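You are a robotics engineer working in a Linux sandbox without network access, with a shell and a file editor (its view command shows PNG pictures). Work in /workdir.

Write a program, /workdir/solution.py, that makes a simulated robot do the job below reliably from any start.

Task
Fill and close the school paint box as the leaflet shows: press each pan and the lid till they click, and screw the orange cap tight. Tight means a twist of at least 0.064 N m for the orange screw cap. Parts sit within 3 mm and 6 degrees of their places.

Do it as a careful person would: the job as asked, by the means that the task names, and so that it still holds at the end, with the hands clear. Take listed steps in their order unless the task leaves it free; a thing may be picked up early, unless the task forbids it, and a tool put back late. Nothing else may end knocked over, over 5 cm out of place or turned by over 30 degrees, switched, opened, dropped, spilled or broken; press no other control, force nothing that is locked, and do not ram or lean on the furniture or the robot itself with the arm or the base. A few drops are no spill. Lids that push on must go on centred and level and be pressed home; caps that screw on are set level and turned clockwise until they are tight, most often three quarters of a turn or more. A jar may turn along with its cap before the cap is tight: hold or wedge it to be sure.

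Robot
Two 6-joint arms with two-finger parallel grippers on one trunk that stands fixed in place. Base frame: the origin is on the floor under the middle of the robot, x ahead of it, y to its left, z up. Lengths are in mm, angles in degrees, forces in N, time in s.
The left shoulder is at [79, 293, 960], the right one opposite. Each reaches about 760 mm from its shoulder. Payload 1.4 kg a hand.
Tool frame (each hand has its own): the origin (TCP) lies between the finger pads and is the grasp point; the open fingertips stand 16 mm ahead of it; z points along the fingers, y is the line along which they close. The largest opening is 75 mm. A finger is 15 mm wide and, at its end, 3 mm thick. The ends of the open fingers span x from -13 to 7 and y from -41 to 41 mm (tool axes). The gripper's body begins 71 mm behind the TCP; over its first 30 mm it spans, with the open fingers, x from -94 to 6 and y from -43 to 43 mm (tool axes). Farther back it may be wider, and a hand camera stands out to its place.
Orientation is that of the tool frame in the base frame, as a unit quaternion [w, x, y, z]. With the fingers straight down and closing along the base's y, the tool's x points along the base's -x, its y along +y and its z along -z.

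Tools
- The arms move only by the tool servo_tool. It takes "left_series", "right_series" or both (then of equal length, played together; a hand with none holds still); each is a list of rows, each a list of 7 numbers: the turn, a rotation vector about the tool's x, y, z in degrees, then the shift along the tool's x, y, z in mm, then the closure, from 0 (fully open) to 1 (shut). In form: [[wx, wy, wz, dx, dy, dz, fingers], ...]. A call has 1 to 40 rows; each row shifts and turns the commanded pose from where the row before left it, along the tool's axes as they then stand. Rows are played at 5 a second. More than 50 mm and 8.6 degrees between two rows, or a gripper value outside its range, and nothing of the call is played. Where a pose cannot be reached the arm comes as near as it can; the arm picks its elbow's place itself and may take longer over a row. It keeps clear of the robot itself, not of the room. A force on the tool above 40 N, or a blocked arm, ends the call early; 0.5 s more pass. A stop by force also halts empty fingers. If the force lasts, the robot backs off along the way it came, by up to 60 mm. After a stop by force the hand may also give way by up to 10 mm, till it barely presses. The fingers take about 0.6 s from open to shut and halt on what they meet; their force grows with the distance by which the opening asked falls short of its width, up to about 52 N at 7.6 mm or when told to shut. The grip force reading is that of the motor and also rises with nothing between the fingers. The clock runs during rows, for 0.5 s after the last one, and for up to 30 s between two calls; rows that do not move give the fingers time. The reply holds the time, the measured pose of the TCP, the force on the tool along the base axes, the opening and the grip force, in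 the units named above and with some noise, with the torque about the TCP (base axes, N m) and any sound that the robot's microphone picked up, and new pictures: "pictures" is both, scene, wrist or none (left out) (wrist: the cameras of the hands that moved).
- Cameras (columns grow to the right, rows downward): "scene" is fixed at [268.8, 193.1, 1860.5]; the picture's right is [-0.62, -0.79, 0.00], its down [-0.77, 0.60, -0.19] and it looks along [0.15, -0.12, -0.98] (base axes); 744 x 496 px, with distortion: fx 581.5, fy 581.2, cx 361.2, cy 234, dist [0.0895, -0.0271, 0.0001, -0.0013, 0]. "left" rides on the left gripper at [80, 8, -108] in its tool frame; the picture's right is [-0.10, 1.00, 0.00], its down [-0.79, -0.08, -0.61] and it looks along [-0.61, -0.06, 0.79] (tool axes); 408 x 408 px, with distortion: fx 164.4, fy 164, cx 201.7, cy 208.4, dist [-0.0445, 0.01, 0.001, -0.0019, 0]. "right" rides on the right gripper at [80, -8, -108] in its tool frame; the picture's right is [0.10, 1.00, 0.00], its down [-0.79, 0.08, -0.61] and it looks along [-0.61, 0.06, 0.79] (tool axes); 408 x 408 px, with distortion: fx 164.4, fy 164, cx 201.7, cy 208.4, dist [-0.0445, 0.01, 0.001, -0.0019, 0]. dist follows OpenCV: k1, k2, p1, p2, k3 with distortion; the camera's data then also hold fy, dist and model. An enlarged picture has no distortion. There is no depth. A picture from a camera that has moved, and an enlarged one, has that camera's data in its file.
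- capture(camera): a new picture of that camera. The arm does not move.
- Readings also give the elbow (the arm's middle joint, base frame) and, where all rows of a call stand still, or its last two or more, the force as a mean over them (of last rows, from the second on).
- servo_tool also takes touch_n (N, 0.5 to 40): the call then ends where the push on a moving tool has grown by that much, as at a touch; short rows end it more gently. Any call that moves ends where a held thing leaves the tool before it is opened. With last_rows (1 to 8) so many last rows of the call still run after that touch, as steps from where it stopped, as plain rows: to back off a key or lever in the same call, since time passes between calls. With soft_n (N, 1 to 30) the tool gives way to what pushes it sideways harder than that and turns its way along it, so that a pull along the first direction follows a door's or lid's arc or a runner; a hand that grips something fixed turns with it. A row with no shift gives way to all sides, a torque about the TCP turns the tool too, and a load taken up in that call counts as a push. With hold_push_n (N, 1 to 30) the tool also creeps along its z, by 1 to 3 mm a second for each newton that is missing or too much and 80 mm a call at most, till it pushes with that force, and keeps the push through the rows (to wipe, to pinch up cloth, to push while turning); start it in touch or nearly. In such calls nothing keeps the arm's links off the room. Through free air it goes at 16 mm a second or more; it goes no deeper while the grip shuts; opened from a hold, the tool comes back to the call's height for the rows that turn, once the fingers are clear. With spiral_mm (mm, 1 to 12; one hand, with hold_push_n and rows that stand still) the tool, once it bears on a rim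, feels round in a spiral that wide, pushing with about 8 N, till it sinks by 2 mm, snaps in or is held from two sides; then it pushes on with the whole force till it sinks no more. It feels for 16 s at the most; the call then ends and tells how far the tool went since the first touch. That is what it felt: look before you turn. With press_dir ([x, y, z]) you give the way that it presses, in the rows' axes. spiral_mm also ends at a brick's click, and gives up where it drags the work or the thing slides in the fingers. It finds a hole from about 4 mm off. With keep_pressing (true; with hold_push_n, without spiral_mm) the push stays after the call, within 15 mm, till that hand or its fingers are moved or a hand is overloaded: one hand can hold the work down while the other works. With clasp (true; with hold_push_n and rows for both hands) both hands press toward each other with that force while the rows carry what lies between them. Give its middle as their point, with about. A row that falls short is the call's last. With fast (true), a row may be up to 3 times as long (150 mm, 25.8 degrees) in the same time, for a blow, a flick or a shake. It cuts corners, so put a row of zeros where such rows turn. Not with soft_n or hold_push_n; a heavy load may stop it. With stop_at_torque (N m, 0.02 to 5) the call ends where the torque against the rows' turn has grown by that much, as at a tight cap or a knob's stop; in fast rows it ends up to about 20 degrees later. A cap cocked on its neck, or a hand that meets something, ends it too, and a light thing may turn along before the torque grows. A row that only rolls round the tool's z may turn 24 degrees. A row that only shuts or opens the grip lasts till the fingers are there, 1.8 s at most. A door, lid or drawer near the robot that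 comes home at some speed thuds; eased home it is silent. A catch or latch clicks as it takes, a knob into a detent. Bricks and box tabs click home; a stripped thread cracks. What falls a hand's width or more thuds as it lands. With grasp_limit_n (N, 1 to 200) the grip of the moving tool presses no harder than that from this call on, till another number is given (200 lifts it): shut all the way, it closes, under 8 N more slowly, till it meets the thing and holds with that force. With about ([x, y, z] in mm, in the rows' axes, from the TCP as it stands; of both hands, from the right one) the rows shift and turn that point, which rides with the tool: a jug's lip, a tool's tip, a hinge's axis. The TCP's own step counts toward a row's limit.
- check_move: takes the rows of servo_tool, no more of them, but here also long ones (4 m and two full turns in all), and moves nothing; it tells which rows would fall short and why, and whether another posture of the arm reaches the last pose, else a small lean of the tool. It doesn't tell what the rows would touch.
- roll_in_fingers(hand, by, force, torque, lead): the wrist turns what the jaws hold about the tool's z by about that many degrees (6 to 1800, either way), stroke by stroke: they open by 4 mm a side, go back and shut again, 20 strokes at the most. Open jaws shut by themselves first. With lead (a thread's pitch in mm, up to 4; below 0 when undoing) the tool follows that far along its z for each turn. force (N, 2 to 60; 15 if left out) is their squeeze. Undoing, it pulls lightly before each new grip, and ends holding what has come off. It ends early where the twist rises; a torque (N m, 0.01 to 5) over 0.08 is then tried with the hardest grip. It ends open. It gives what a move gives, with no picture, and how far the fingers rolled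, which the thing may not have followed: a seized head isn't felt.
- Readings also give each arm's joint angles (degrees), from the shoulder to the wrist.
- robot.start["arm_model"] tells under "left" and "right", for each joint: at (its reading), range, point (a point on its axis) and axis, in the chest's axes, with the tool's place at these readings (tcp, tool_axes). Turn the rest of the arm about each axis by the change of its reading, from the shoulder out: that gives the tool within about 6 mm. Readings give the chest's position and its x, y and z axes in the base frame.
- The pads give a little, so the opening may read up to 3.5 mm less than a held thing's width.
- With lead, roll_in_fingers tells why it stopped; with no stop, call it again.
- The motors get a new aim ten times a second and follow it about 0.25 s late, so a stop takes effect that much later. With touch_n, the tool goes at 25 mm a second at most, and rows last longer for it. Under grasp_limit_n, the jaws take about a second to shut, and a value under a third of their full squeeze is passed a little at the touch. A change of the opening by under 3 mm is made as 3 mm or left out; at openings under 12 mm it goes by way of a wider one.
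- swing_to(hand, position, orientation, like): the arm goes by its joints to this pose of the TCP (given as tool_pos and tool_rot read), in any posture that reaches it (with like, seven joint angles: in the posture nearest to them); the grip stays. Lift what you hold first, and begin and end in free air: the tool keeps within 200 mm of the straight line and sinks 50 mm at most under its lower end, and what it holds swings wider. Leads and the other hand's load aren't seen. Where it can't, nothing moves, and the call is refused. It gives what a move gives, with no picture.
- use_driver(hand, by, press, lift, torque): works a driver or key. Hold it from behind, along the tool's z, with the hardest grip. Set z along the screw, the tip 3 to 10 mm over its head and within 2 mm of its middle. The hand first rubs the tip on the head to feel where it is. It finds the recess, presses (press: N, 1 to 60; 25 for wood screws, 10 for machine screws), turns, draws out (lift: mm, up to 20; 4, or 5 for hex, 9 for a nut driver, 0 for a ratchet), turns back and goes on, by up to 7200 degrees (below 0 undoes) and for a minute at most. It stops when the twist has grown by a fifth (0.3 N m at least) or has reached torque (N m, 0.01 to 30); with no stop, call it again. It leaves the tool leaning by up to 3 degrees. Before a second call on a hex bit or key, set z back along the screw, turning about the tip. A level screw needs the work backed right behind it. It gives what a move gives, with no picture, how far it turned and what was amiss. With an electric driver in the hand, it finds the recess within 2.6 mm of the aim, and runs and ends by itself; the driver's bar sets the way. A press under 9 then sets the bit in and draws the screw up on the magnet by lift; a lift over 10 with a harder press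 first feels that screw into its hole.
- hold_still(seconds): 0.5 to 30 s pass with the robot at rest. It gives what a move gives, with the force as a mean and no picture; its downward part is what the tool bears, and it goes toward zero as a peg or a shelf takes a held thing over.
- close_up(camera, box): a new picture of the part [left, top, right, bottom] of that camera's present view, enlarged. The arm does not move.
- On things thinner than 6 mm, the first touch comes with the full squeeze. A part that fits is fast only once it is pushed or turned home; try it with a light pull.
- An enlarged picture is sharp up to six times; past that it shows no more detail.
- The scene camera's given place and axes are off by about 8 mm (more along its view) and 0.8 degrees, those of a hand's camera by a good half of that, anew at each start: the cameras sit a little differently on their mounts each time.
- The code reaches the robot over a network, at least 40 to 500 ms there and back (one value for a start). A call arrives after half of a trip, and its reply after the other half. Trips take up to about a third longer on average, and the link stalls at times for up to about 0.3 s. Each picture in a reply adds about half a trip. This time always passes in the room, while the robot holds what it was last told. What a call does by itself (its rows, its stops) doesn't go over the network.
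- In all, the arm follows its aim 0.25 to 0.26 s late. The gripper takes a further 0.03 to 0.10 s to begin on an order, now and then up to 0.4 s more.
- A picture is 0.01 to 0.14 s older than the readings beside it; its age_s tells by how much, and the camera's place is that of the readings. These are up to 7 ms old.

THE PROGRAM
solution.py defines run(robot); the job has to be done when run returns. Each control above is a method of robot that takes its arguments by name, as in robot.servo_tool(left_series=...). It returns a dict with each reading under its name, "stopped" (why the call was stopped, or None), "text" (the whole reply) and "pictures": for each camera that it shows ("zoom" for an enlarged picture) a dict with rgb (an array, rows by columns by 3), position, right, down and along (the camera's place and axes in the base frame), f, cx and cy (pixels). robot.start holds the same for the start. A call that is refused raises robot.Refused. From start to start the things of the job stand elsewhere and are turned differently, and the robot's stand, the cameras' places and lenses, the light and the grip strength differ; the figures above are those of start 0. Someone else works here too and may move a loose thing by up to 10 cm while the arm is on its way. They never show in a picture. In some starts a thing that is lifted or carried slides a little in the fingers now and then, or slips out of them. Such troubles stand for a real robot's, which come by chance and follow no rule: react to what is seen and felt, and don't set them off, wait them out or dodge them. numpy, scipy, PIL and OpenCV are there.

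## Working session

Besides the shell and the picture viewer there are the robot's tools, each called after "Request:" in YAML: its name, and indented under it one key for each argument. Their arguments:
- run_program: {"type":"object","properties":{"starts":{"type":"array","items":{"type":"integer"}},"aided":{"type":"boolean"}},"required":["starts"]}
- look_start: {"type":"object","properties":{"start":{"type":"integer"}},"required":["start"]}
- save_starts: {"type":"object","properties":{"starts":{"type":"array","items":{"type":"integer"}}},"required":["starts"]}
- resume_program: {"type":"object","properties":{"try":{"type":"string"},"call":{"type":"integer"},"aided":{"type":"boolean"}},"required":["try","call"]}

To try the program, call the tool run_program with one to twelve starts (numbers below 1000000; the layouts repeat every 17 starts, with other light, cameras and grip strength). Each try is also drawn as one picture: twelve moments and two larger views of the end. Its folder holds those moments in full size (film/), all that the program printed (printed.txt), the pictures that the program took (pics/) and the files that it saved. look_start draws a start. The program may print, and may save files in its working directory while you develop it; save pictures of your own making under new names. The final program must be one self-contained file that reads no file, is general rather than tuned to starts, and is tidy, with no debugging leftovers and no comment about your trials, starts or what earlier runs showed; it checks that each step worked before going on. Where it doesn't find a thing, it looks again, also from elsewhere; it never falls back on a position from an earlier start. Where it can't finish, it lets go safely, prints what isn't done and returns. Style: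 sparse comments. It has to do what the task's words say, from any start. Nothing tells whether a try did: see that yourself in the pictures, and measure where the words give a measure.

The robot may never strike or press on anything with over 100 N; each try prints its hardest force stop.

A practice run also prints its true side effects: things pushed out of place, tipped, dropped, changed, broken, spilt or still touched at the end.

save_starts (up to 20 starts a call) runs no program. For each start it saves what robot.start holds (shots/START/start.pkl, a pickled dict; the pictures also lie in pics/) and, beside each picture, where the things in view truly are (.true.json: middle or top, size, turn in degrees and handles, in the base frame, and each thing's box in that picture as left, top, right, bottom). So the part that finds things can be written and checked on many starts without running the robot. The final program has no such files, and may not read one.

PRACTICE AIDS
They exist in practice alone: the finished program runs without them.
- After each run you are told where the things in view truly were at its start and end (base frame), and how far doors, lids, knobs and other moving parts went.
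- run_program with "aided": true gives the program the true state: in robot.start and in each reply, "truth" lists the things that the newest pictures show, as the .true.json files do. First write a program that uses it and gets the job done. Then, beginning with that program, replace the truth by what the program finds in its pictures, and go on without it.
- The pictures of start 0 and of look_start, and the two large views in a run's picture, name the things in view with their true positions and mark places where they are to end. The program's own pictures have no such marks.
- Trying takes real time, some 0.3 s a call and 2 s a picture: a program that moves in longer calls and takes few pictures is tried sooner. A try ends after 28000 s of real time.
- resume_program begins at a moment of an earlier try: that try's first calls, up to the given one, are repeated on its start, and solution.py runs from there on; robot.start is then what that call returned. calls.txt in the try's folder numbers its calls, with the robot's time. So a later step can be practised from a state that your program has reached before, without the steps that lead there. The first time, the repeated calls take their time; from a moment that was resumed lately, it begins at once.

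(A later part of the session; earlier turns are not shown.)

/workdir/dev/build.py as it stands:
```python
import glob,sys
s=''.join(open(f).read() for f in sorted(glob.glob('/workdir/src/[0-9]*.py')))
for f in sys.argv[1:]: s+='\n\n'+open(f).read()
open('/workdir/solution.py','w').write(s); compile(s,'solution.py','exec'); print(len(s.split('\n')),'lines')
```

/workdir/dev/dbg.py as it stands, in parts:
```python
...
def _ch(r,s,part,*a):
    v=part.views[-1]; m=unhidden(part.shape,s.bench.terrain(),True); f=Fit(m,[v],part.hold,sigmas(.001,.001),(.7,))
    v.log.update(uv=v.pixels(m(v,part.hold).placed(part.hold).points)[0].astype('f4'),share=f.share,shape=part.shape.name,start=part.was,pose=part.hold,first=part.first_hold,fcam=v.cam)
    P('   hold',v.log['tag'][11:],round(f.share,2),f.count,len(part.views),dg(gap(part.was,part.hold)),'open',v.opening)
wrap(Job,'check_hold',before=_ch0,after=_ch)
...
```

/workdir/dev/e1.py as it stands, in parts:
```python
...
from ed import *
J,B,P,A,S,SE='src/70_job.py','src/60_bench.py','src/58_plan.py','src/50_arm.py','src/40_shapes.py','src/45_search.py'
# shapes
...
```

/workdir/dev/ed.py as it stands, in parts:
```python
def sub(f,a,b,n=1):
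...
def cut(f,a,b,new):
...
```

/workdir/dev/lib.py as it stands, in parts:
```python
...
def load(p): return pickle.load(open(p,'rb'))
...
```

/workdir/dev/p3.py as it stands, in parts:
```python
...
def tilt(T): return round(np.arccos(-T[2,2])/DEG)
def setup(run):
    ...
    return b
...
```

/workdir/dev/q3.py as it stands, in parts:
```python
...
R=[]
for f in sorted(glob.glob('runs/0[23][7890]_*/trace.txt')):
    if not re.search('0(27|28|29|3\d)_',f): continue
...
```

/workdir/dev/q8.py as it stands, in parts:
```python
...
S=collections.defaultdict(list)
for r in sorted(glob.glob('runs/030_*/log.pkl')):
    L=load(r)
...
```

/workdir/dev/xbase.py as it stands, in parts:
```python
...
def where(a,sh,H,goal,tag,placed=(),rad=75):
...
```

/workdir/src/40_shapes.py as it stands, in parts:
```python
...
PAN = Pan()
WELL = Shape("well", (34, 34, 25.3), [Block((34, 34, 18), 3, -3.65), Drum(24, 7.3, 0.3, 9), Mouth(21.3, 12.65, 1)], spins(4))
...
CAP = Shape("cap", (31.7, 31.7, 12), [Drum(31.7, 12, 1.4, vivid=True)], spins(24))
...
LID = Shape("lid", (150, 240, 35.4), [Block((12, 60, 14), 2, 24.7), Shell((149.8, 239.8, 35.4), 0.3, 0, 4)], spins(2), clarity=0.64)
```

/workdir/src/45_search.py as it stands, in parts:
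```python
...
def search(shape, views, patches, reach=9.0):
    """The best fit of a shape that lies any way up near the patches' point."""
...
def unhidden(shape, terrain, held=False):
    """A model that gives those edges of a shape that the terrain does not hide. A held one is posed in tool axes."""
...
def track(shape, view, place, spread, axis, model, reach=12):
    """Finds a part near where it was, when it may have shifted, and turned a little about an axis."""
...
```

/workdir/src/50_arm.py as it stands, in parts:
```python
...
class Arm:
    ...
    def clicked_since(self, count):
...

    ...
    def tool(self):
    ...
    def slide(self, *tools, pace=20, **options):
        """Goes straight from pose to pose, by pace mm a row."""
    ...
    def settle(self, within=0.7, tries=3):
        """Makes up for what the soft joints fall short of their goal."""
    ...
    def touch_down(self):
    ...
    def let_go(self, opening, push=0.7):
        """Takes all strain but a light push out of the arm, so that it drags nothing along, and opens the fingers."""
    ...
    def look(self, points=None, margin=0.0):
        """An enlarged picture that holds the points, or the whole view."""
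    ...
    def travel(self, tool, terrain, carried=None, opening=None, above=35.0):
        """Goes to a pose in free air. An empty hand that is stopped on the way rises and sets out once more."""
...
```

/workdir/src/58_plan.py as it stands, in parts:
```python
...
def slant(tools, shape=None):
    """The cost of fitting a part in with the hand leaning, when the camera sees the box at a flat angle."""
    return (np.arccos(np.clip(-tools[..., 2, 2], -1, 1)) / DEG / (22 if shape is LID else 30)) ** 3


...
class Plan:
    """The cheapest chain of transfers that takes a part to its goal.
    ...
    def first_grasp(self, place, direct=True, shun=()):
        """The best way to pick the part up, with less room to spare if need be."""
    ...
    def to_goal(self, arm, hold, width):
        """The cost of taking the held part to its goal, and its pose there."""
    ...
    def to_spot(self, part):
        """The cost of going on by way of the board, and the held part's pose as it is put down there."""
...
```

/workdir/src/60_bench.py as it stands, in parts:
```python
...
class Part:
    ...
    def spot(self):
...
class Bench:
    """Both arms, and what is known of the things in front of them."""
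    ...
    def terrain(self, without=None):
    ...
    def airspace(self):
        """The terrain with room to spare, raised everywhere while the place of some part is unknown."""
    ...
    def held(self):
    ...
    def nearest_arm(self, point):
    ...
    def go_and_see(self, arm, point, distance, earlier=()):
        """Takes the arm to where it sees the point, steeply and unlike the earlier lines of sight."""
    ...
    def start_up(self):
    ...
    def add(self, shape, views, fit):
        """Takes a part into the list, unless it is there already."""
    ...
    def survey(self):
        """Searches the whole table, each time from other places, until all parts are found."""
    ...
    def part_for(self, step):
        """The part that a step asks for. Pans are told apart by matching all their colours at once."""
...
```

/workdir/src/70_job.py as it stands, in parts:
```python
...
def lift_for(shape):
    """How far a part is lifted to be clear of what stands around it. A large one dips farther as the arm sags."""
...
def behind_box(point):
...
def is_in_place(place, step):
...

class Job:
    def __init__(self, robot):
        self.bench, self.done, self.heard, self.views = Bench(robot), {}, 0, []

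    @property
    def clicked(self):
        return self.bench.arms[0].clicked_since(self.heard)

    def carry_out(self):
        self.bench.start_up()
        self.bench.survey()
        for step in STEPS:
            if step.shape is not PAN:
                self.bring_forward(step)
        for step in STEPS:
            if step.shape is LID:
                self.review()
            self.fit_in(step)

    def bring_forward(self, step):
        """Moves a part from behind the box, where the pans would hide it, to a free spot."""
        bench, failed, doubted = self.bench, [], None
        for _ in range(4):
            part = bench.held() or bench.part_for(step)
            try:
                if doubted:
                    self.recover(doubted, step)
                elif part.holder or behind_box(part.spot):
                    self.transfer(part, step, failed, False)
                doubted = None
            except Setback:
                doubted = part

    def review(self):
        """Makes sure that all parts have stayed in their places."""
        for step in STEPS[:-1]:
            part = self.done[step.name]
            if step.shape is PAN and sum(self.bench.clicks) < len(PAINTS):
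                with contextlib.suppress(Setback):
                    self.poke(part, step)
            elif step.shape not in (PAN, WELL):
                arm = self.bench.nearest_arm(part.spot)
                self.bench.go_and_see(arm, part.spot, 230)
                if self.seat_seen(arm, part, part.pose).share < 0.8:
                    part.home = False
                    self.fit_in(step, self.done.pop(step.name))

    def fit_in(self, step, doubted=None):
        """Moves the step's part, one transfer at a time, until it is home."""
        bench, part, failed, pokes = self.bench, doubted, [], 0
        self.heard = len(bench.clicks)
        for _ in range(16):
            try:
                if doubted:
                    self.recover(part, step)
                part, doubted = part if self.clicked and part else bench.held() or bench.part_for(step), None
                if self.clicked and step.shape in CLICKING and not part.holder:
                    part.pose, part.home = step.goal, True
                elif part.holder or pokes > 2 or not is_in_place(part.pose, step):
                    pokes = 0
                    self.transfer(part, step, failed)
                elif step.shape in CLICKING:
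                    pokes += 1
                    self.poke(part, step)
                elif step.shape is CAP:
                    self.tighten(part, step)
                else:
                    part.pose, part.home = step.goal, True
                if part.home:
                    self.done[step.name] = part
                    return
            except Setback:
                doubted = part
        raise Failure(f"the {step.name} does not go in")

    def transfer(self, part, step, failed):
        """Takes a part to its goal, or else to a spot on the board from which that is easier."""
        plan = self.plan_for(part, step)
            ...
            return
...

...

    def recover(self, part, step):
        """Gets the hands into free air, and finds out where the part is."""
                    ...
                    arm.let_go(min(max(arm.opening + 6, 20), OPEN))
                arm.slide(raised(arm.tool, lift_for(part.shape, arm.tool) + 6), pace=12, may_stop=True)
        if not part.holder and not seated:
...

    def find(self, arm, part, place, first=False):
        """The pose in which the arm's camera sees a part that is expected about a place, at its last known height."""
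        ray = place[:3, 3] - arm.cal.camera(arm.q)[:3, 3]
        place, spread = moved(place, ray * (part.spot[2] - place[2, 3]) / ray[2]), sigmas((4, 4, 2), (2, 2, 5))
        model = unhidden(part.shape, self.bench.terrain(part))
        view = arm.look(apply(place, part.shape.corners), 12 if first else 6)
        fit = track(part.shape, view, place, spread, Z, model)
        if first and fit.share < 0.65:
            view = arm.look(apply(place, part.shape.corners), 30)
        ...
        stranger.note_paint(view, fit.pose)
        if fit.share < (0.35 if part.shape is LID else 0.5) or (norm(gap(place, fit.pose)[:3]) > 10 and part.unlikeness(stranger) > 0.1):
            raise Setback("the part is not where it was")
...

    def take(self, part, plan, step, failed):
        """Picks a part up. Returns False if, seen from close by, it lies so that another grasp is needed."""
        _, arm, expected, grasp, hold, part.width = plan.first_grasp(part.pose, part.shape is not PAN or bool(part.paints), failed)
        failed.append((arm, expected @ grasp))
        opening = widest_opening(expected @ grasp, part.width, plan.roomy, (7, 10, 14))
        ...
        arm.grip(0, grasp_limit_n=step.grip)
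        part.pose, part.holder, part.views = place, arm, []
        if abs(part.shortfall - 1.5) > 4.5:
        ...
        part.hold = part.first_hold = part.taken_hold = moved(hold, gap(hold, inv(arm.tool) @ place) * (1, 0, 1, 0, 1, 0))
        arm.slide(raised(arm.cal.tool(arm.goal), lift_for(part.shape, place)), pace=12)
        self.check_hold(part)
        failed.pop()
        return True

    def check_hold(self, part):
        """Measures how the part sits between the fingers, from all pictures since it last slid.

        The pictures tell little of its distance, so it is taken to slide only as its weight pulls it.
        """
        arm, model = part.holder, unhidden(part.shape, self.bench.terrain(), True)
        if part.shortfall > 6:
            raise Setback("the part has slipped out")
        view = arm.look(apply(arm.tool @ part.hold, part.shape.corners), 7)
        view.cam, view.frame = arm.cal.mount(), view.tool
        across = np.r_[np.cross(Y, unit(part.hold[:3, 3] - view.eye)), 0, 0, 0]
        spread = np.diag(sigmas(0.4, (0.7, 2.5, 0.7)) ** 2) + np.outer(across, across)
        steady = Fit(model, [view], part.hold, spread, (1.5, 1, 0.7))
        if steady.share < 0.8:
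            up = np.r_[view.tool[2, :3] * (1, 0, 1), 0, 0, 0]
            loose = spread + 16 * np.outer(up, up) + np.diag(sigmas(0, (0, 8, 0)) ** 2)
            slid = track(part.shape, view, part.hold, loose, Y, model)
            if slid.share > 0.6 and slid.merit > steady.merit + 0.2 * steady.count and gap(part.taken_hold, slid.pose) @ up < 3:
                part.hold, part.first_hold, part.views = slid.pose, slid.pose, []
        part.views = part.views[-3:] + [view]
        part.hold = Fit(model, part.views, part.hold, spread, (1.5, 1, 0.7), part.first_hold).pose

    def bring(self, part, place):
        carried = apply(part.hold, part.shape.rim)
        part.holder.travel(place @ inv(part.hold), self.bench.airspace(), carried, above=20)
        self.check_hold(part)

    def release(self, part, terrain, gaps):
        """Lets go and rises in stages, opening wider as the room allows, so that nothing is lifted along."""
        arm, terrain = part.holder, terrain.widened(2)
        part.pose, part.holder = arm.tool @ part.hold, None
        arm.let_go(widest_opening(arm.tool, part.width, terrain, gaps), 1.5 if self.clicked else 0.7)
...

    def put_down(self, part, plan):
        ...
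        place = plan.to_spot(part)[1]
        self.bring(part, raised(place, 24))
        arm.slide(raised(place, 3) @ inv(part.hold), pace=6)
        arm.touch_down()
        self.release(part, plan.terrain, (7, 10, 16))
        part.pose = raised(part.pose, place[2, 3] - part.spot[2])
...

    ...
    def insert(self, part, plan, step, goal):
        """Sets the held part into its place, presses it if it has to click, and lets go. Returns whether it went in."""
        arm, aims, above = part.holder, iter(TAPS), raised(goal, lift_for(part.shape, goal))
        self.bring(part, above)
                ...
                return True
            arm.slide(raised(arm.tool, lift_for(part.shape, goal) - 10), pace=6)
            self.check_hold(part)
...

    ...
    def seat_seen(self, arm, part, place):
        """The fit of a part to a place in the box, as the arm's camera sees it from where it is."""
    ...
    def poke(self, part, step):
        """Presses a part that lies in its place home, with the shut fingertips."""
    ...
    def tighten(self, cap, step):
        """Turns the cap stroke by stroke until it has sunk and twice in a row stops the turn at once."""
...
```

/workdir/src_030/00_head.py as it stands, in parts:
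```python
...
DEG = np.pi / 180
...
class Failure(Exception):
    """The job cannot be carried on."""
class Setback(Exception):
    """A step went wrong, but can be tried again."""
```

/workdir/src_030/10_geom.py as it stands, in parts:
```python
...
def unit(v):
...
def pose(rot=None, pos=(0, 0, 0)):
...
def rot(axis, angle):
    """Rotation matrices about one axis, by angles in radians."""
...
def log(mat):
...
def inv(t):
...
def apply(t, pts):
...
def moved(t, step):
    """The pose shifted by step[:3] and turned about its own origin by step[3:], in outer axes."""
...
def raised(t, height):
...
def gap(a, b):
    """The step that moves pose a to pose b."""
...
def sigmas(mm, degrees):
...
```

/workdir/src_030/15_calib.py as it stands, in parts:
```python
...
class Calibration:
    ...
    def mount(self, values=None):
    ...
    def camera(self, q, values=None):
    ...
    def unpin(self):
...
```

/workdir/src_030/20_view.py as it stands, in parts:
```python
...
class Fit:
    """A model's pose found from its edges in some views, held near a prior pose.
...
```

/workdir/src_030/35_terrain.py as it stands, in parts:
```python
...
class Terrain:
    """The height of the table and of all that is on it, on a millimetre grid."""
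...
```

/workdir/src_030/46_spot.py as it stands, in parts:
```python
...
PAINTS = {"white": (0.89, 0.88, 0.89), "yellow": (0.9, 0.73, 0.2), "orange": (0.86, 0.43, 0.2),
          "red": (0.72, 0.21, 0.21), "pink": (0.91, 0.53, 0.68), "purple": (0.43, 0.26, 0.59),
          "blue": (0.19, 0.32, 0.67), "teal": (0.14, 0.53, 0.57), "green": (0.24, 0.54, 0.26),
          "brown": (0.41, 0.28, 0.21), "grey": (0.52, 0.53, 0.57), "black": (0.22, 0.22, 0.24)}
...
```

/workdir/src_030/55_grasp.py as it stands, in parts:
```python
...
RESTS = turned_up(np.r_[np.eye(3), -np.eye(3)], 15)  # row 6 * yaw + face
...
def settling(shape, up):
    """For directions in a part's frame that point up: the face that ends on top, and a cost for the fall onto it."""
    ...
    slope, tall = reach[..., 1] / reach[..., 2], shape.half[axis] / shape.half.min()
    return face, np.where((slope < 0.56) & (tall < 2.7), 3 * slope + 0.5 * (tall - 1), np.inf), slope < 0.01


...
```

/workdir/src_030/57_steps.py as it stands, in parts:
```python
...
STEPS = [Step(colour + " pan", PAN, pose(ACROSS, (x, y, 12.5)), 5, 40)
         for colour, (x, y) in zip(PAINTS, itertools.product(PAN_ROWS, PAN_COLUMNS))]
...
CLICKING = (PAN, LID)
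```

```bash
cd /workdir && cat > dev/e2.py <<'E'
import sys; sys.path.insert(0,'dev')
from ed import *
J='src/70_job.py'
cut(J,'class Job:','    def recover(','''class Job:
    """Carries out the leaflet's steps. failed, pokes and heard concern the step in hand, views the part that is held."""

    def __init__(self, robot):
        self.bench, self.done = Bench(robot), {}
        self.failed, self.pokes, self.heard, self.views = [], 0, 0, []

    @property
    def clicked(self):
        return self.bench.arms[0].clicked_since(self.heard)

    def carry_out(self):
        self.bench.start_up()
        self.bench.survey()
        for step in STEPS[len(PAINTS):]:
            self.persist(self.bring_forward, step)
        for step in STEPS:
            if step.shape is LID:
                self.review()
            self.fit_in(step)

    def review(self):
        """Makes sure that all parts have stayed in their places."""
        for step in STEPS[:-1]:
            part = self.done[step.name]
            if step.shape is PAN and sum(self.bench.clicks) < len(PAINTS):
                with contextlib.suppress(Setback):
                    self.poke(part, step)
            elif step.shape not in (PAN, WELL):
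                arm = self.bench.nearest_arm(part.spot)
                self.bench.go_and_see(arm, part.spot, 230)
                if self.seat_seen(arm, part, part.pose).share < 0.8:
                    part.home = False
                    self.fit_in(step, self.done.pop(step.name))

    def fit_in(self, step, doubted=None):
        self.done[step.name] = self.persist(self.advance, step, doubted)

    def persist(self, attempt, step, doubted=None):
        """Repeats an attempt with the step's part until it is through, recovering from setbacks. Returns the part."""
        bench, part = self.bench, doubted
        self.failed, self.pokes, self.heard = [], 0, len(bench.clicks)
        for _ in range(20):
            try:
                if doubted:
                    self.recover(part, step)
                part, doubted = part if self.clicked and part else bench.held() or bench.part_for(step), None
                if attempt(part, step):
                    return part
            except Setback:
                doubted = part
        raise Failure(f"the {step.name} does not go in")

    def bring_forward(self, part, step):
        """Takes a part away from behind the box, where the pans would hide it."""
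        if part.holder or behind_box(part.spot):
            self.transfer(part, step, False)
        return not part.holder and not behind_box(part.spot)

    def advance(self, part, step):
        """One transfer, push or twist that gets the part nearer to being home."""
        if self.shows_bottom(part) and not part.holder:
            part.pose, part.paints = part.pose @ pose(rot(X, np.pi)), []
        if self.clicked and step.shape in CLICKING and not part.holder:
            part.pose, part.home = step.goal, True
        elif part.holder or self.pokes > 2 or not is_in_place(part.pose, step):
            self.pokes = 0
            self.transfer(part, step, part.shape is not PAN or bool(part.paints))
        elif step.shape in CLICKING:
            self.pokes += 1
            self.poke(part, step)
        elif step.shape is CAP:
            self.tighten(part, step)
        else:
            part.pose, part.home = step.goal, True
        return part.home

    def shows_bottom(self, part):
        """A pan that looks white is upside down if the white one is in already, or if it will not click."""
        return part.looks_white and not self.clicked and (bool(self.done) or self.pokes > 2)

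    def transfer(self, part, step, direct):
        """Takes a part to its goal, if it may go there direct, or to a spot on the board from which that is easier."""
        plan = self.plan_for(part, step)
        if not part.holder and not self.take(part, plan, step, direct):
            return
        cost, goal = plan.to_goal(part.holder, part.hold, part.width)
        direct = direct or bool(part.paints)
        direct &= part is self.bench.part_for(step) and not self.shows_bottom(part) and cost <= min(plan.to_spot(part)[0], 99)
        if not (direct and self.insert(part, plan, step, goal)):
            self.put_down(part, plan)

    def plan_for(self, part, step):
        for arm in self.bench.arms:
            arm.cal.unpin()
        return Plan(self.bench.arms, self.bench.terrain(part), part.shape, step.goal, self.bench.shunned)

''')
sub(J,'lift_for(part.shape, arm.tool) + 6','lift_for(part.shape) + 6')
sub(J,'''        ray = place[:3, 3] - arm.cal.camera(arm.q)[:3, 3]
        place, spread = moved(place, ray * (part.spot[2] - place[2, 3]) / ray[2]), sigmas((4, 4, 2), (2, 2, 5))
''','''        sight = unit(place[:3, 3] - arm.cal.camera(arm.q)[:3, 3])
        place = moved(place, sight * (part.spot[2] - place[2, 3]) * sight[2] / (sight[2] ** 2 + 0.15))
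        spread, clarity = sigmas((4, 4, 2), (2, 2, 5)), part.shape.clarity
''')
sub(J,'if first and fit.share < 0.65:','if first and fit.share < 0.65 * clarity:')
sub(J,'fit.share < (0.35 if part.shape is LID else 0.5) or','fit.share < 0.5 * clarity or')
sub(J,'def take(self, part, plan, step, failed):','def take(self, part, plan, step, direct):')
sub(J,'''plan.first_grasp(part.pose, part.shape is not PAN or bool(part.paints), failed)
        failed.append(''','''plan.first_grasp(part.pose, direct, self.failed)
        self.failed.append(''')
sub(J,'part.pose, part.holder, part.views = place, arm, []','part.pose, part.holder, self.views = place, arm, []')
sub(J,'''        arm.slide(raised(arm.cal.tool(arm.goal), lift_for(part.shape, place)), pace=12)
        self.check_hold(part)
        failed.pop()
''','''        lifted = raised(arm.cal.tool(arm.goal), lift_for(part.shape))
        too_near_leaflet = max(apply(place, LID.corners)[:, 0].max() - 95, 0) * (part.shape is LID)
        arm.slide(lifted, moved(lifted, -too_near_leaflet * X), pace=12)
        self.check_hold(part)
        self.failed.pop()
''')
cut(J,'    def check_hold(','    def release(','''    def check_hold(self, part):
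        """Measures how the part sits between the fingers, from the latest pictures since it last slid.

        Unless they clearly show otherwise, it is taken to be where it was gripped; it slides only as its weight pulls it.
        """
        arm, shape, model = part.holder, part.shape, unhidden(part.shape, self.bench.terrain(), True)
        if part.shortfall > 6:
            raise Setback("the part has slipped out")
        view = arm.look(apply(arm.tool @ part.hold, shape.corners), 7)
        view.cam, view.frame = arm.cal.mount(), view.tool
        sight = unit(part.hold[:3, 3] - view.eye)
        across = np.r_[np.cross(Y, sight), 0, 0, 0]
        along = np.r_[sight * (1, 0, 1) * (2 if shape in (PAN, WELL, CAP) else 0.5), 0, 0, 0]
        spread = np.diag(sigmas(0.4, (0.7, 2.5, 0.7)) ** 2) + np.outer(across, across) + np.outer(along, along)
        steady = Fit(model, [view], part.hold, spread, (1.5, 1, 0.7))
        if steady.share < 0.8 * shape.clarity:
            up = np.r_[view.tool[2, :3] * (1, 0, 1), 0, 0, 0]
            loose = spread + 16 * np.outer(up, up) + np.diag(sigmas(0, (0, 8, 0)) ** 2)
            slid = track(shape, view, part.hold, loose, Y, model)
            if slid.share > max(0.6 * shape.clarity, steady.share + 0.2) and gap(part.taken_hold, slid.pose) @ up < 3:
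                part.hold, part.first_hold, self.views = slid.pose, slid.pose, []
        self.views = self.views[-3:] + [view]
        part.hold = Fit(model, self.views, part.hold, spread, (1.5, 1, 0.7), part.first_hold).pose

    def bring(self, part, place):
        carried = apply(part.hold, part.shape.rim)
        part.holder.travel(place @ inv(part.hold), self.bench.airspace(), carried, above=lift_for(part.shape) - 9)
        part.holder.settle(4.0, 2)
        self.check_hold(part)

''')
cut(J,'        self.bring(part, raised(place, 24))','        self.release(part, plan.terrain, (7, 10, 16))','''        self.bring(part, raised(place, lift_for(part.shape) - 5))
        arm.slide(raised(place, 3) @ inv(part.hold), pace=6)
        arm.touch_down()
        if (arm.tool @ part.hold)[2, 3] > place[2, 3] + 7 and len(plan.spots):
            self.bench.shunned.add(apply(place, part.shape.corners))
            raise Setback("something is in the way")
''')
sub(J,'raised(goal, lift_for(part.shape, goal))','raised(goal, lift_for(part.shape))')
sub(J,'lift_for(part.shape, goal) - 10','lift_for(part.shape) - 10')
D='dev/dbg.py'
sub(D,'v=part.views[-1]','v=s.views[-1]'); sub(D,'len(part.views)','len(s.views)')
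E
python dev/e2.py; grep -n "lift_for\|\.views" src/*.py dev/z8.py dev/z9.py dev/p3.py dev/p4.py | cut -c1-150; grep -n "Plan(" dev/*.py | grep -v _all | cut -c1-170; cat dev/z8.py; cat dev/z9.py; cat dev/p4.py
```

```text
src/60_bench.py:200:        views = self.views_of(point, 210, 42)
src/60_bench.py:226:                    views = self.views_of(place[:3, 3], 2 * radius, radius)
src/60_bench.py:254:        views, model = self.views_of(part.spot, max(210, 2 * radius), radius, 3), unhidden(shape, terrain)
src/70_job.py:19:def lift_for(shape):
src/70_job.py:42:        self.failed, self.pokes, self.heard, self.views = [], 0, 0, []
src/70_job.py:143:                arm.slide(raised(arm.tool, lift_for(part.shape) + 6), pace=12, may_stop=True)
src/70_job.py:184:        part.pose, part.holder, self.views = place, arm, []
src/70_job.py:190:        lifted = raised(arm.cal.tool(arm.goal), lift_for(part.shape))
src/70_job.py:217:                part.hold, part.first_hold, self.views = slid.pose, slid.pose, []
src/70_job.py:218:        self.views = self.views[-3:] + [view]
src/70_job.py:219:        part.hold = Fit(model, self.views, part.hold, spread, (1.5, 1, 0.7), part.first_hold).pose
src/70_job.py:223:        part.holder.travel(place @ inv(part.hold), self.bench.airspace(), carried, above=lift_for(part.shape) - 9)
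src/70_job.py:241:        self.bring(part, raised(place, lift_for(part.shape) - 5))
src/70_job.py:263:        arm, aims, above = part.holder, iter(TAPS), raised(goal, lift_for(part.shape))
src/70_job.py:281:            arm.slide(raised(arm.tool, lift_for(part.shape) - 10), pace=6)
dev/e2.py:99:        return Plan(self.bench.arms, self.bench.terrain(part), part.shape, step.goal, self.bench.shunned)
dev/m1.py:17:    plan=Plan(b.arms,b.terrain(p),s.shape,s.goal); pk(' plan')
dev/p1.py:24:            plan=Plan(arms,ter,sh,goal)
dev/p2.py:8:plan=Plan(arms,ter,sh,goal); G=plan.grasps
dev/p3.py:19:  sh=p.shape; plan=Plan(b.arms,b.terrain(p),sh,s.goal); G=plan.grasps; ter=plan.roomy
dev/p4.py:8:            plan=Plan(b.arms,b.terrain(p),sh,s.goal); n+=1
dev/p5.py:13:    s=STEPS[-1]; p=b.part_for(s); plan=Plan(b.arms,b.terrain(p),LID,s.goal); k=plan.first_grasp(p.pose); c,T=plan.to_goal(k.arm,k.hold,k.width)
def carry_out(self):
    self.bench.start_up(); self.bench.survey()
    for step in STEPS[:3]+STEPS[12:]:
        try: self.fit_in(step)
        except Failure as e:
            B('FAILED',step.name,e)
            p=self.bench.held()
            if p: self.put_down(p,self.plan_for(p,step))
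Job.carry_out=carry_out
from lib import *
class R:
    Refused=KeyError
    def __init__(s): s.start=load('shots/4/start.pkl')
r=R(); j=Job(r); a=j.bench.arms[0]
def servo(**k):
    rows=np.array(k['left_series']); assert len(rows)<=40 and norm(rows[:,3:6]).max()<50
    for w in rows: r.T=r.T@pose(exp(w[:3]*DEG),w[3:6])
    x,y,z,w=Rotation.from_matrix(r.T[:3,:3]).as_quat(); return dict(r.start,left_tool_pos=r.T[:3,3],left_tool_rot=[w,x,y,z],stopped=None,text='')
r.T=a.read; r.servo_tool=servo; r.swing_to=lambda **k:dict(r.start,stopped=None,text='')
a.travel(pose(facing(0,0),(0,0,50)),j.bench.airspace()); print(a.tool[:3,3]); a.dip(8); a.dip(0,11); print(a.tool[:3,3]); a.cal.pin(a.q,moved(a.cal.camera(a.q),(3,0,0,0,.02,0))); print(a.tool[:3,3],a.cal.joints(a.tool)[0]-a.q)
a.touch_down(); print(a.tool[:3,3],a.press(0*X,(7,13)),a.room(a.tool)[1])
p=Part(PAN,pose(None,(-100,-200,7.5))); j.bench.parts=[p]; t=time.time(); pl=j.plan_for(p,STEPS[0]); print(time.time()-t,pl.first_grasp(p.pose,True,[(a,a.tool)]).cost,is_in_place(p.pose,STEPS[0]),[is_in_place(s.goal,s) for s in STEPS[11:]])
from p3 import *
from multiprocessing import Pool
def work(run):
    b=setup(run); out=f'{run} {b.arms[0].cal.box[:2,3].round()}: '; n=0; t0=time.time()
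    for s in STEPS:
        p=b.part_for(s); sh=p.shape; out+=f'| {s.name[:3]} '
        for step in range(5):
            plan=Plan(b.arms,b.terrain(p),sh,s.goal); n+=1
            try: k=plan.first_grasp(p.pose)
            except Failure: out+='FAIL '; break
            a,H=k.arm,k.hold; c1,T1=plan.to_goal(a,H,k.width); p.holder,p.hold,p.width=a,H,k.width; c2,T2=plan.to_spot(p); p.holder=None
            sk=round(norm(log(H@k.grasp))/DEG); out+=f'{a.hand[0]}{k.width:.0f}:{tilt(k.place@k.grasp)}{f"~{sk}" if sk else ""}>'
            if c1<=c2: out+=f'G{tilt(T1@inv(H))}({k.cost:.0f}) '; break
            out+=f'{tilt(T2@inv(H))}({k.cost:.0f}) '; f=settling(sh,T2[2,:3])[0]; R=RESTS[f::6]; R=R[np.einsum('ij,rij->r',T2[:3,:3],R).argmax()]; p.pose=pose(R,(*T2[:2,3],sh.half[f%3]))
        p.pose,p.home=s.goal,True
    return out+f' n={n} t={time.time()-t0:.0f}'
if __name__=='__main__':
    with Pool(2) as pool:
        for o in pool.imap(work,sys.argv[1:]): print(o)
```

```bash
cd /workdir && cat > dev/e3.py <<'E'
import sys; sys.path.insert(0,'dev')
from ed import *
J='src/70_job.py'
sub(J,'''            if slid.share > max(0.6 * shape.clarity, steady.share + 0.2) and gap(part.taken_hold, slid.pose) @ up < 3:
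''','''            clearer = slid.share > 0.6 * shape.clarity and slid.merit > steady.merit + 0.2 * steady.count
            if clearer and gap(part.taken_hold, slid.pose) @ up < 3:
''')
sub('dev/p4.py','sh,s.goal); n+=1','sh,s.goal,Terrain()); n+=1')
sub('dev/p3.py','sh,s.goal); G','sh,s.goal,Terrain()); G')
sub('dev/z8.py','    for step in STEPS[:3]','    for step in STEPS[12:]: self.persist(self.bring_forward, step)\n    for step in STEPS[:3]')
E
python dev/e3.py; python dev/z9.py; cat dev/p3.py | head -16; cat > dev/q9.py <<'E'
from lib import *
import re
out=[]
for r in sorted(glob.glob('runs/030_*/log.pkl')):
    L=load(r); T=open(r.replace('log.pkl','trace.txt')).read().split('\n'); pend=None
    for ln in T:
        m=re.search(r'\|(\d+)\]  bring put_down \[([^\]]*)\]',ln)
        if m: pend=int(m[1]),np.array(m[2].split(),float)
        m=re.search(r'\|(\d+)\]   let_go.* at \[([^\]]*)\]',ln)
        if m and pend:
            l=L[int(m[1])]
            if 'pose' in l:
                p=np.array(m[2].split(),float)+l['tool'][:3,:3]@l['pose'][:3,3]; out.append((round(p[2]-pend[1][2]+24,1),r[9:16],l['shape']))
            pend=None
print(len(out),np.quantile([o[0] for o in out],[0,.05,.5,.95]),sorted(out)[-8:])
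E
python dev/q9.py
```

```text
[-19.27  10.32  46.44]
[-19.32  10.35  35.43]
[-18.49  10.35  33.85] [ 0.  0. -0.  0.  0.  0.]
[-18.67  10.45   3.82] None -5.139179928077283
0.631319522857666 5.243429094223316 False [np.True_, np.True_, np.True_, np.True_, np.True_, np.True_, np.True_]
from lib import *
np.set_printoptions(precision=1,suppress=True,linewidth=220)
cv2.setNumThreads(1)
SH={s.shape.name:s.shape for s in STEPS}
class FakeArm(Arm):
    def __init__(s,hand,box,seat,values): s.hand=hand; s.cal=Calibration(hand,box,seat); s.cal.values=values
def tilt(T): return round(np.arccos(-T[2,2])/DEG)
def setup(run):
    d=load(f'runs/{run}/parts.pkl'); arms=[FakeArm(h,*c) for h,c in zip(HANDS,d['cal'])]
    b=Bench.__new__(Bench); b.arms=arms; b.parts=[]; b.fixed=furniture(arms[0].cal.box)
    for n,T,paints in d['parts']: p=Part(SH[n],T); p.paints=paints; b.parts.append(p)
    return b
if __name__=='__main__':
  b=setup(sys.argv[1])
  for s in STEPS:
    p=b.part_for(s)
104 [-1.7  -0.79  0.2   8.9 ] [(np.float64(7.2), 'start78', 'pan'), (np.float64(7.8), 'start78', 'pan'), (np.float64(9.1), 'start78', 'pan'), (np.float64(9.4), 'start78', 'pan'), (np.float64(11.1), 'start96', 'lid'), (np.float64(12.9), 'start78', 'pan'), (np.float64(13.0), 'start78', 'pan'), (np.float64(13.3), 'start78', 'pan')]
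```

```bash
cd /workdir && cat > dev/p6.py <<'E'
from p3 import *
from multiprocessing import Pool
def work(run):
    b=setup(run); out=f'{run} {b.arms[0].cal.box[:2,3].round()}: '
    for s in STEPS[:-1]:
        p=b.part_for(s); p.pose,p.home=s.goal,True
    s=STEPS[-1]; p=b.part_for(s); sh=LID; t0=time.time()
    for step in range(4):
            plan=Plan(b.arms,b.terrain(p),sh,s.goal,Terrain()); out+=f' [{len(plan.spots)} spots] '
            try: k=plan.first_grasp(p.pose)
            except Failure: out+='FAIL '; break
            a,H=k.arm,k.hold; c1,T1=plan.to_goal(a,H,k.width); p.holder,p.hold,p.width=a,H,k.width; c2,T2=plan.to_spot(p); p.holder=None
            out+=f'{p.spot.round()} {a.hand[0]}{k.width:.0f}:{tilt(k.place@k.grasp)}> ({c1:.1f} {c2:.1f})'
            if c1<=c2: out+=f'G{tilt(T1@inv(H))}({k.cost:.0f}) '; break
            out+=f'{tilt(T2@inv(H))}({k.cost:.0f}) up{T2[2,:3]} yaw {np.arctan2(T2[1,0],T2[0,0])/DEG:.0f}'; f=settling(sh,T2[2,:3])[0]; R=RESTS[f::6]; R=R[np.einsum('ij,rij->r',T2[:3,:3],R).argmax()]; p.pose=pose(R,(*T2[:2,3],sh.half[f%3]))
    return out+f' t={time.time()-t0:.0f}'
if __name__=='__main__':
    with Pool(2) as pool:
        for o in pool.imap(work,sys.argv[1:]): print(o)
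E
python dev/p6.py 030_start{68,69,70,71,72,78,80,81,83,92,96,99}
```

```text
030_start68 [567.  83.]:  [5 spots] [ 41. 283.  19.] l60:22> (1.3 5.3)G23(2)  t=0
030_start69 [518. 145.]:  [5 spots] [ 41. 283.  19.] l60:14> (0.4 3.9)G15(1)  t=0
030_start70 [554.  65.]:  [5 spots] [ 77. 366.  18.] l60:58> (inf 10.1)30(11) up[-0.5  0.   0.9] yaw 0 [5 spots] [-28. 300.  18.] l60:38> (5.4 9.7)G38(6)  t=0
030_start71 [574.  -3.]:  [6 spots] [ 56. 302.  20.] l60:37> (5.5 9.9)G38(6)  t=0
030_start72 [485. -13.]:  [4 spots] [ 87. 357.  17.] l12:13> (0.4 4.1)G15(1)  t=0
030_start78 [515. 148.]:  [5 spots] [ 58. 392.  17.] l60:35> (5.4 4.3)23(5) up[-0.3  0.   1. ] yaw 15 [5 spots] [-70. 270.  18.] l60:15> (0.4 4.1)G15(0)  t=0
030_start80 [577.  99.]:  [5 spots] [ 66. 375.  18.] l60:34> (5.4 5.7)G38(6)  t=0
030_start81 [542. -60.]:  [5 spots] [ 42. 281.  19.] l60:30> (3.4 8.4)G30(5)  t=0
030_start83 [425. -10.]:  [6 spots] [ 43. 282.  19.] l60:8> (0.1 3.7)G7(0)  t=0
030_start92 [514.  98.]:  [5 spots] [ 81. 364.  16.] l12:27> (2.8 4.3)G30(5)  t=0
030_start96 [569. 113.]:  [5 spots] [ 41. 283.  18.] l60:29> (2.8 6.8)G30(3)  t=0
030_start99 [595.  27.]:  [5 spots] [ 41. 282.  19.] l60:30> (2.8 6.7)G30(3)  t=0
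```

```bash
cd /workdir && cat > dev/e4.py <<'E'
import sys; sys.path.insert(0,'dev')
from ed import *
sub('src/58_plan.py','(22 if shape is LID else 30)','(25 if shape is LID else 30)')
sub('src/55_grasp.py','''    return face, np.where((slope < 0.56) & (tall < 2.7), 3''','''    gentle = (slope < 0.56) & (tall < 2.7) & (abs(up) @ shape.half < shape.half[axis] + 12.5)
    return face, np.where(gentle, 3''')
sub('dev/q9.py','sorted(out)[-8:]',"[o for o in sorted(out) if o[1]!='start78'][-8:],[float(o[0]) for o in out if o[1]=='start78']")
E
python dev/e4.py; python dev/q9.py; python dev/p6.py 030_start{70,78,80}; python dev/p4.py 030_start{68,69,71,72,78,80,92,96,99} 2>&1 | sed 's/|[^|]*G[0-9]*([0-9]*) |/|/g' | cut -c1-420
```

```text
104 [-1.7  -0.79  0.2   8.9 ] [(np.float64(1.9), 'start83', 'pan'), (np.float64(1.9), 'start99', 'pan'), (np.float64(2.2), 'start72', 'pan'), (np.float64(2.3), 'start99', 'dabber'), (np.float64(4.0), 'start80', 'well'), (np.float64(4.3), 'start68', 'pan'), (np.float64(4.7), 'start70', 'lid'), (np.float64(11.1), 'start96', 'lid')] [0.3, 0.5, 9.4, 0.1, 12.9, 9.1, 7.8, 7.2, 13.0, 0.9, 13.3, 5.8, -0.0]
030_start70 [554.  65.]:  [5 spots] [ 77. 366.  18.] l60:58> (inf 8.7)53(10) up[-0.1  0.   1. ] yaw 30 [5 spots] [-28. 300.  18.] l60:38> (3.8 8.2)G38(4)  t=0
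030_start78 [515. 148.]:  [5 spots] [ 58. 392.  17.] l60:35> (3.8 4.2)G38(4)  t=0
030_start80 [577.  99.]:  [5 spots] [ 66. 375.  18.] l60:34> (3.8 5.4)G38(5)  t=0
030_start68 [567.  83.]: | yel l22:37>G38(7) | red r22:44>30(12) l22:30>G30(6) | pur r22:44>G45(10) | tea r32:37>23(8) l32:7>G7(3) | bro r32:29>22(8) l32:7>G7(3) | bla r22:37>G38(7) | cap l32:38>G38(3) | era l40:27>G22(3) | lid l60:22>G23(2)  n=26 t=11
030_start69 [518. 145.]: | yel l32:15>G15(3) | red r32:15>8(7) l32:7>G7(3) | pur l22:22>G22(6) | tea l32:30>G30(5) | bro l32:38>G38(6) | bla l32:8>G7(3) | cap l32:46>G22(2) | era l18:1>G0(2) | lid l60:14>G15(0)  n=24 t=10
030_start71 [574.  -3.]: | yel r32:8>7(11) l22:38>G38(7) | red r22:45>G45(9) | pur r22:37>G38(7) | tea r22:37>G38(7) | bro r22:30>G30(6) | bla r32:15>G15(4) | cap r32:32>G30(2) | era l18:4>15(6) r18:7>G7(2) | lid l60:37>G38(4)  n=23 t=10
030_start72 [485. -13.]: | yel r22:0>0(7) l32:15>G15(3) | red r22:30>G30(6) | pur r32:15>G15(4) | tea r32:30>G30(5) | bro r22:22>G22(5) | bla r32:15>G15(3) | cap r32:16>G15(1) | era l18:23>G22(3) | lid l12:13>G15(1)  n=23 t=10
030_start78 [515. 148.]: | yel r32:15>8(7) l32:7>G7(3) | red l22:23>G22(5) | pur r22:22>15(9) l32:22>G22(4) | tea r22:0>0(6) l32:0>G0(2) | bro l22:29>G30(6) | bla l32:38>G38(6) | cap l32:23>G22(2) | era l18:32>G0(4) | lid l60:35>G38(4)  n=25 t=10
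030_start80 [577.  99.]: | yel r22:0>0(10) l22:30>G30(6) | red l22:30>G30(6) | pur r22:7>7(11) l22:38>G38(7) | tea r32:23>15(7) l32:7>G7(3) | bro r32:37>30(9) l32:15>G15(3) | bla r32:37>38(11) l32:22>G22(4) | cap l32:37>G38(4) | era l40:26>G22(3) | lid l60:34>G38(5)  n=28 t=10
030_start92 [514.  98.]: | yel r22:8>7(9) l32:15>G15(4) | red l32:44>G45(9) | pur r22:37>G38(7) | tea r32:14>8(7) l32:0>G0(2) | bro r32:1>0(7) l32:7>G7(3) | bla r32:29>G30(6) | cap l32:42~10>53(14) r32:30>G30(2) | era l40:15>G15(3) | lid l12:27>G30(4)  n=24 t=10
030_start96 [569. 113.]: | yel r22:0>0(10) l22:30>G30(6) | red r22:20>15(11) l22:38>G38(7) | pur r22:0>0(13) l22:38>G38(9) | tea r32:31>37(11) l22:22>G22(5) | bro r32:22>15(10) l22:22>G22(5) | bla r22:36>G38(7) | cap r32:39>G38(4) | era l40:31>G30(4) | lid l60:29>G30(2)  n=28 t=10
030_start99 [595.  27.]: | yel r32:38>37(11) l22:30>G30(6) | red r22:22>15(12) l22:30>G30(7) | pur r22:38>G38(8) | tea r32:30>22(8) l32:7>G7(3) | bro r32:28>23(11) l32:15>G15(4) | bla r22:30>G30(6) | cap r32:31>G30(2) | era l40:31>G30(4) | lid l60:30>G30(2)  n=28 t=11
```

```bash
cd /workdir && sed -i 's/> place\[2, 3\] + 7 and/> place[2, 3] + 6.5 and/' src/70_job.py && python dev/p4.py 030_start{70,81,83,92,96,99} 2>&1 | grep -o 'FAIL\|n=.*\|| \(wat\|dab\|bru\) [^|]*' | tr '\n' ' '; python dev/build.py dev/dbg.py; python -c "import ast;ast.parse(open('/workdir/solution.py').read())"; sed -n 150,250p src/70_job.py
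```

```text
| wat l34:7>8(12) r34:38>G38(8)  | bru l9:15>G15(1)  | dab l36:14>15(8) r36:30>G30(4)  n=29 t=12 | wat l34:36>38(9) r34:22>G22(4)  | bru l9:16>G15(1)  | dab l26:8>7(5) r26:7>G7(1)  n=21 t=10 | wat r34:0>G0(3)  | bru l9:7>G8(0)  | dab l36:23>G22(3)  n=19 t=8 | wat r34:55>G30(7)  | bru l9:0>G0(1)  | dab l36:22>G23(3)  n=24 t=11 | wat l34:45>G45(9)  | bru l9:7>G7(1)  | dab l36:52>G38(7)  n=28 t=10 | wat l34:44>45(16) r34:38>G52(11)  | bru l9:7>G8(1)  | dab l26:16>15(7) r36:22>G22(3)  n=28 t=11 2409 lines
        place = moved(place, sight * (part.spot[2] - place[2, 3]) * sight[2] / (sight[2] ** 2 + 0.15))
        spread, clarity = sigmas((4, 4, 2), (2, 2, 5)), part.shape.clarity
        model = unhidden(part.shape, self.bench.terrain(part))
        view = arm.look(apply(place, part.shape.corners), 12 if first else 6)
        fit = track(part.shape, view, place, spread, Z, model)
        if first and fit.share < 0.65 * clarity:
            view = arm.look(apply(place, part.shape.corners), 30)
            fit = max(fit, track(part.shape, view, place, 1.5 * spread, Z, model, 25), key=lambda each: each.share)
        stranger = Part(part.shape, fit.pose)
        stranger.note_paint(view, fit.pose)
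        if fit.share < 0.5 * clarity or (norm(gap(place, fit.pose)[:3]) > 10 and part.unlikeness(stranger) > 0.1):
            raise Setback("the part is not where it was")
        part.paints += stranger.paints
        return fit.pose

    def take(self, part, plan, step, direct):
        """Picks a part up. Returns False if, seen from close by, it lies so that another grasp is needed."""
        _, arm, expected, grasp, hold, part.width = plan.first_grasp(part.pose, direct, self.failed)
        self.failed.append((arm, expected @ grasp))
        opening = widest_opening(expected @ grasp, part.width, plan.roomy, (7, 10, 14))
        self.bench.use(arm).travel(backed(expected @ grasp, 32), self.bench.airspace(), opening=opening)
        if over_box(part.spot):
            self.bench.sight_box(arm, part.spot, 110)
        place = self.find(arm, part, expected, True)
        if norm(gap(expected, place)[3:]) > 12 * DEG or arm.room(place @ grasp)[1] < -4:
            part.pose = place
            return False
        for height in (12, 0, 0):
            if norm(gap(arm.tool, place @ grasp)[:3]) < 1.2:
                break
            arm.slide(backed(place @ grasp, height), pace=10 if height else 4)
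            arm.settle(1.0)
            place = self.find(arm, part, place)
        arm.grip(0, grasp_limit_n=step.grip)
        part.pose, part.holder, self.views = place, arm, []
        if abs(part.shortfall - 1.5) > 4.5:
            part.holder = None
            arm.let_go(opening)
            raise Setback("the fingers missed the part")
        part.hold = part.first_hold = part.taken_hold = moved(hold, gap(hold, inv(arm.tool) @ place) * (1, 0, 1, 0, 1, 0))
        lifted = raised(arm.cal.tool(arm.goal), lift_for(part.shape))
        too_near_leaflet = max(apply(place, LID.corners)[:, 0].max() - 95, 0) * (part.shape is LID)
        arm.slide(lifted, moved(lifted, -too_near_leaflet * X), pace=12)
        self.check_hold(part)
        self.failed.pop()
        return True

    def check_hold(self, part):
        """Measures how the part sits between the fingers, from the latest pictures since it last slid.

        Unless they clearly show otherwise, it is taken to be where it was gripped; it slides only as its weight pulls it.
        """
        arm, shape, model = part.holder, part.shape, unhidden(part.shape, self.bench.terrain(), True)
        if part.shortfall > 6:
            raise Setback("the part has slipped out")
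        view = arm.look(apply(arm.tool @ part.hold, shape.corners), 7)
        view.cam, view.frame = arm.cal.mount(), view.tool
        sight = unit(part.hold[:3, 3] - view.eye)
        across = np.r_[np.cross(Y, sight), 0, 0, 0]
        along = np.r_[sight * (1, 0, 1) * (2 if shape in (PAN, WELL, CAP) else 0.5), 0, 0, 0]
        spread = np.diag(sigmas(0.4, (0.7, 2.5, 0.7)) ** 2) + np.outer(across, across) + np.outer(along, along)
        steady = Fit(model, [view], part.hold, spread, (1.5, 1, 0.7))
        if steady.share < 0.8 * shape.clarity:
            up = np.r_[view.tool[2, :3] * (1, 0, 1), 0, 0, 0]
            loose = spread + 16 * np.outer(up, up) + np.diag(sigmas(0, (0, 8, 0)) ** 2)
            slid = track(shape, view, part.hold, loose, Y, model)
            clearer = slid.share > 0.6 * shape.clarity and slid.merit > steady.merit + 0.2 * steady.count
            if clearer and gap(part.taken_hold, slid.pose) @ up < 3:
                part.hold, part.first_hold, self.views = slid.pose, slid.pose, []
        self.views = self.views[-3:] + [view]
        part.hold = Fit(model, self.views, part.hold, spread, (1.5, 1, 0.7), part.first_hold).pose

    def bring(self, part, place):
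        carried = apply(part.hold, part.shape.rim)
        part.holder.travel(place @ inv(part.hold), self.bench.airspace(), carried, above=lift_for(part.shape) - 9)
        part.holder.settle(4.0, 2)
        self.check_hold(part)

    def release(self, part, terrain, gaps):
        """Lets go and rises in stages, opening wider as the room allows, so that nothing is lifted along."""
        arm, terrain = part.holder, terrain.widened(2)
        part.pose, part.holder = arm.tool @ part.hold, None
        arm.let_go(widest_opening(arm.tool, part.width, terrain, gaps), 1.5 if self.clicked else 0.7)
        for height in (5, 7, 20):
            wedged = arm.opening > arm.asked + 1.5
            wider = widest_opening(arm.tool, part.width, terrain, gaps)
            arm.rise(height, opening=max(wider, arm.opening + 4 if wedged else arm.asked))

    def put_down(self, part, plan):
        arm = part.holder
        arm.cal.unpin()
        place = plan.to_spot(part)[1]
        self.bring(part, raised(place, lift_for(part.shape) - 5))
        arm.slide(raised(place, 3) @ inv(part.hold), pace=6)
        arm.touch_down()
        if (arm.tool @ part.hold)[2, 3] > place[2, 3] + 6.5 and len(plan.spots):
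            self.bench.shunned.add(apply(place, part.shape.corners))
            raise Setback("something is in the way")
        self.release(part, plan.terrain, (7, 10, 16))
        part.pose = raised(part.pose, place[2, 3] - part.spot[2])
        if np.sort(abs(part.pose[2, :3]))[1] > 0.12:
```

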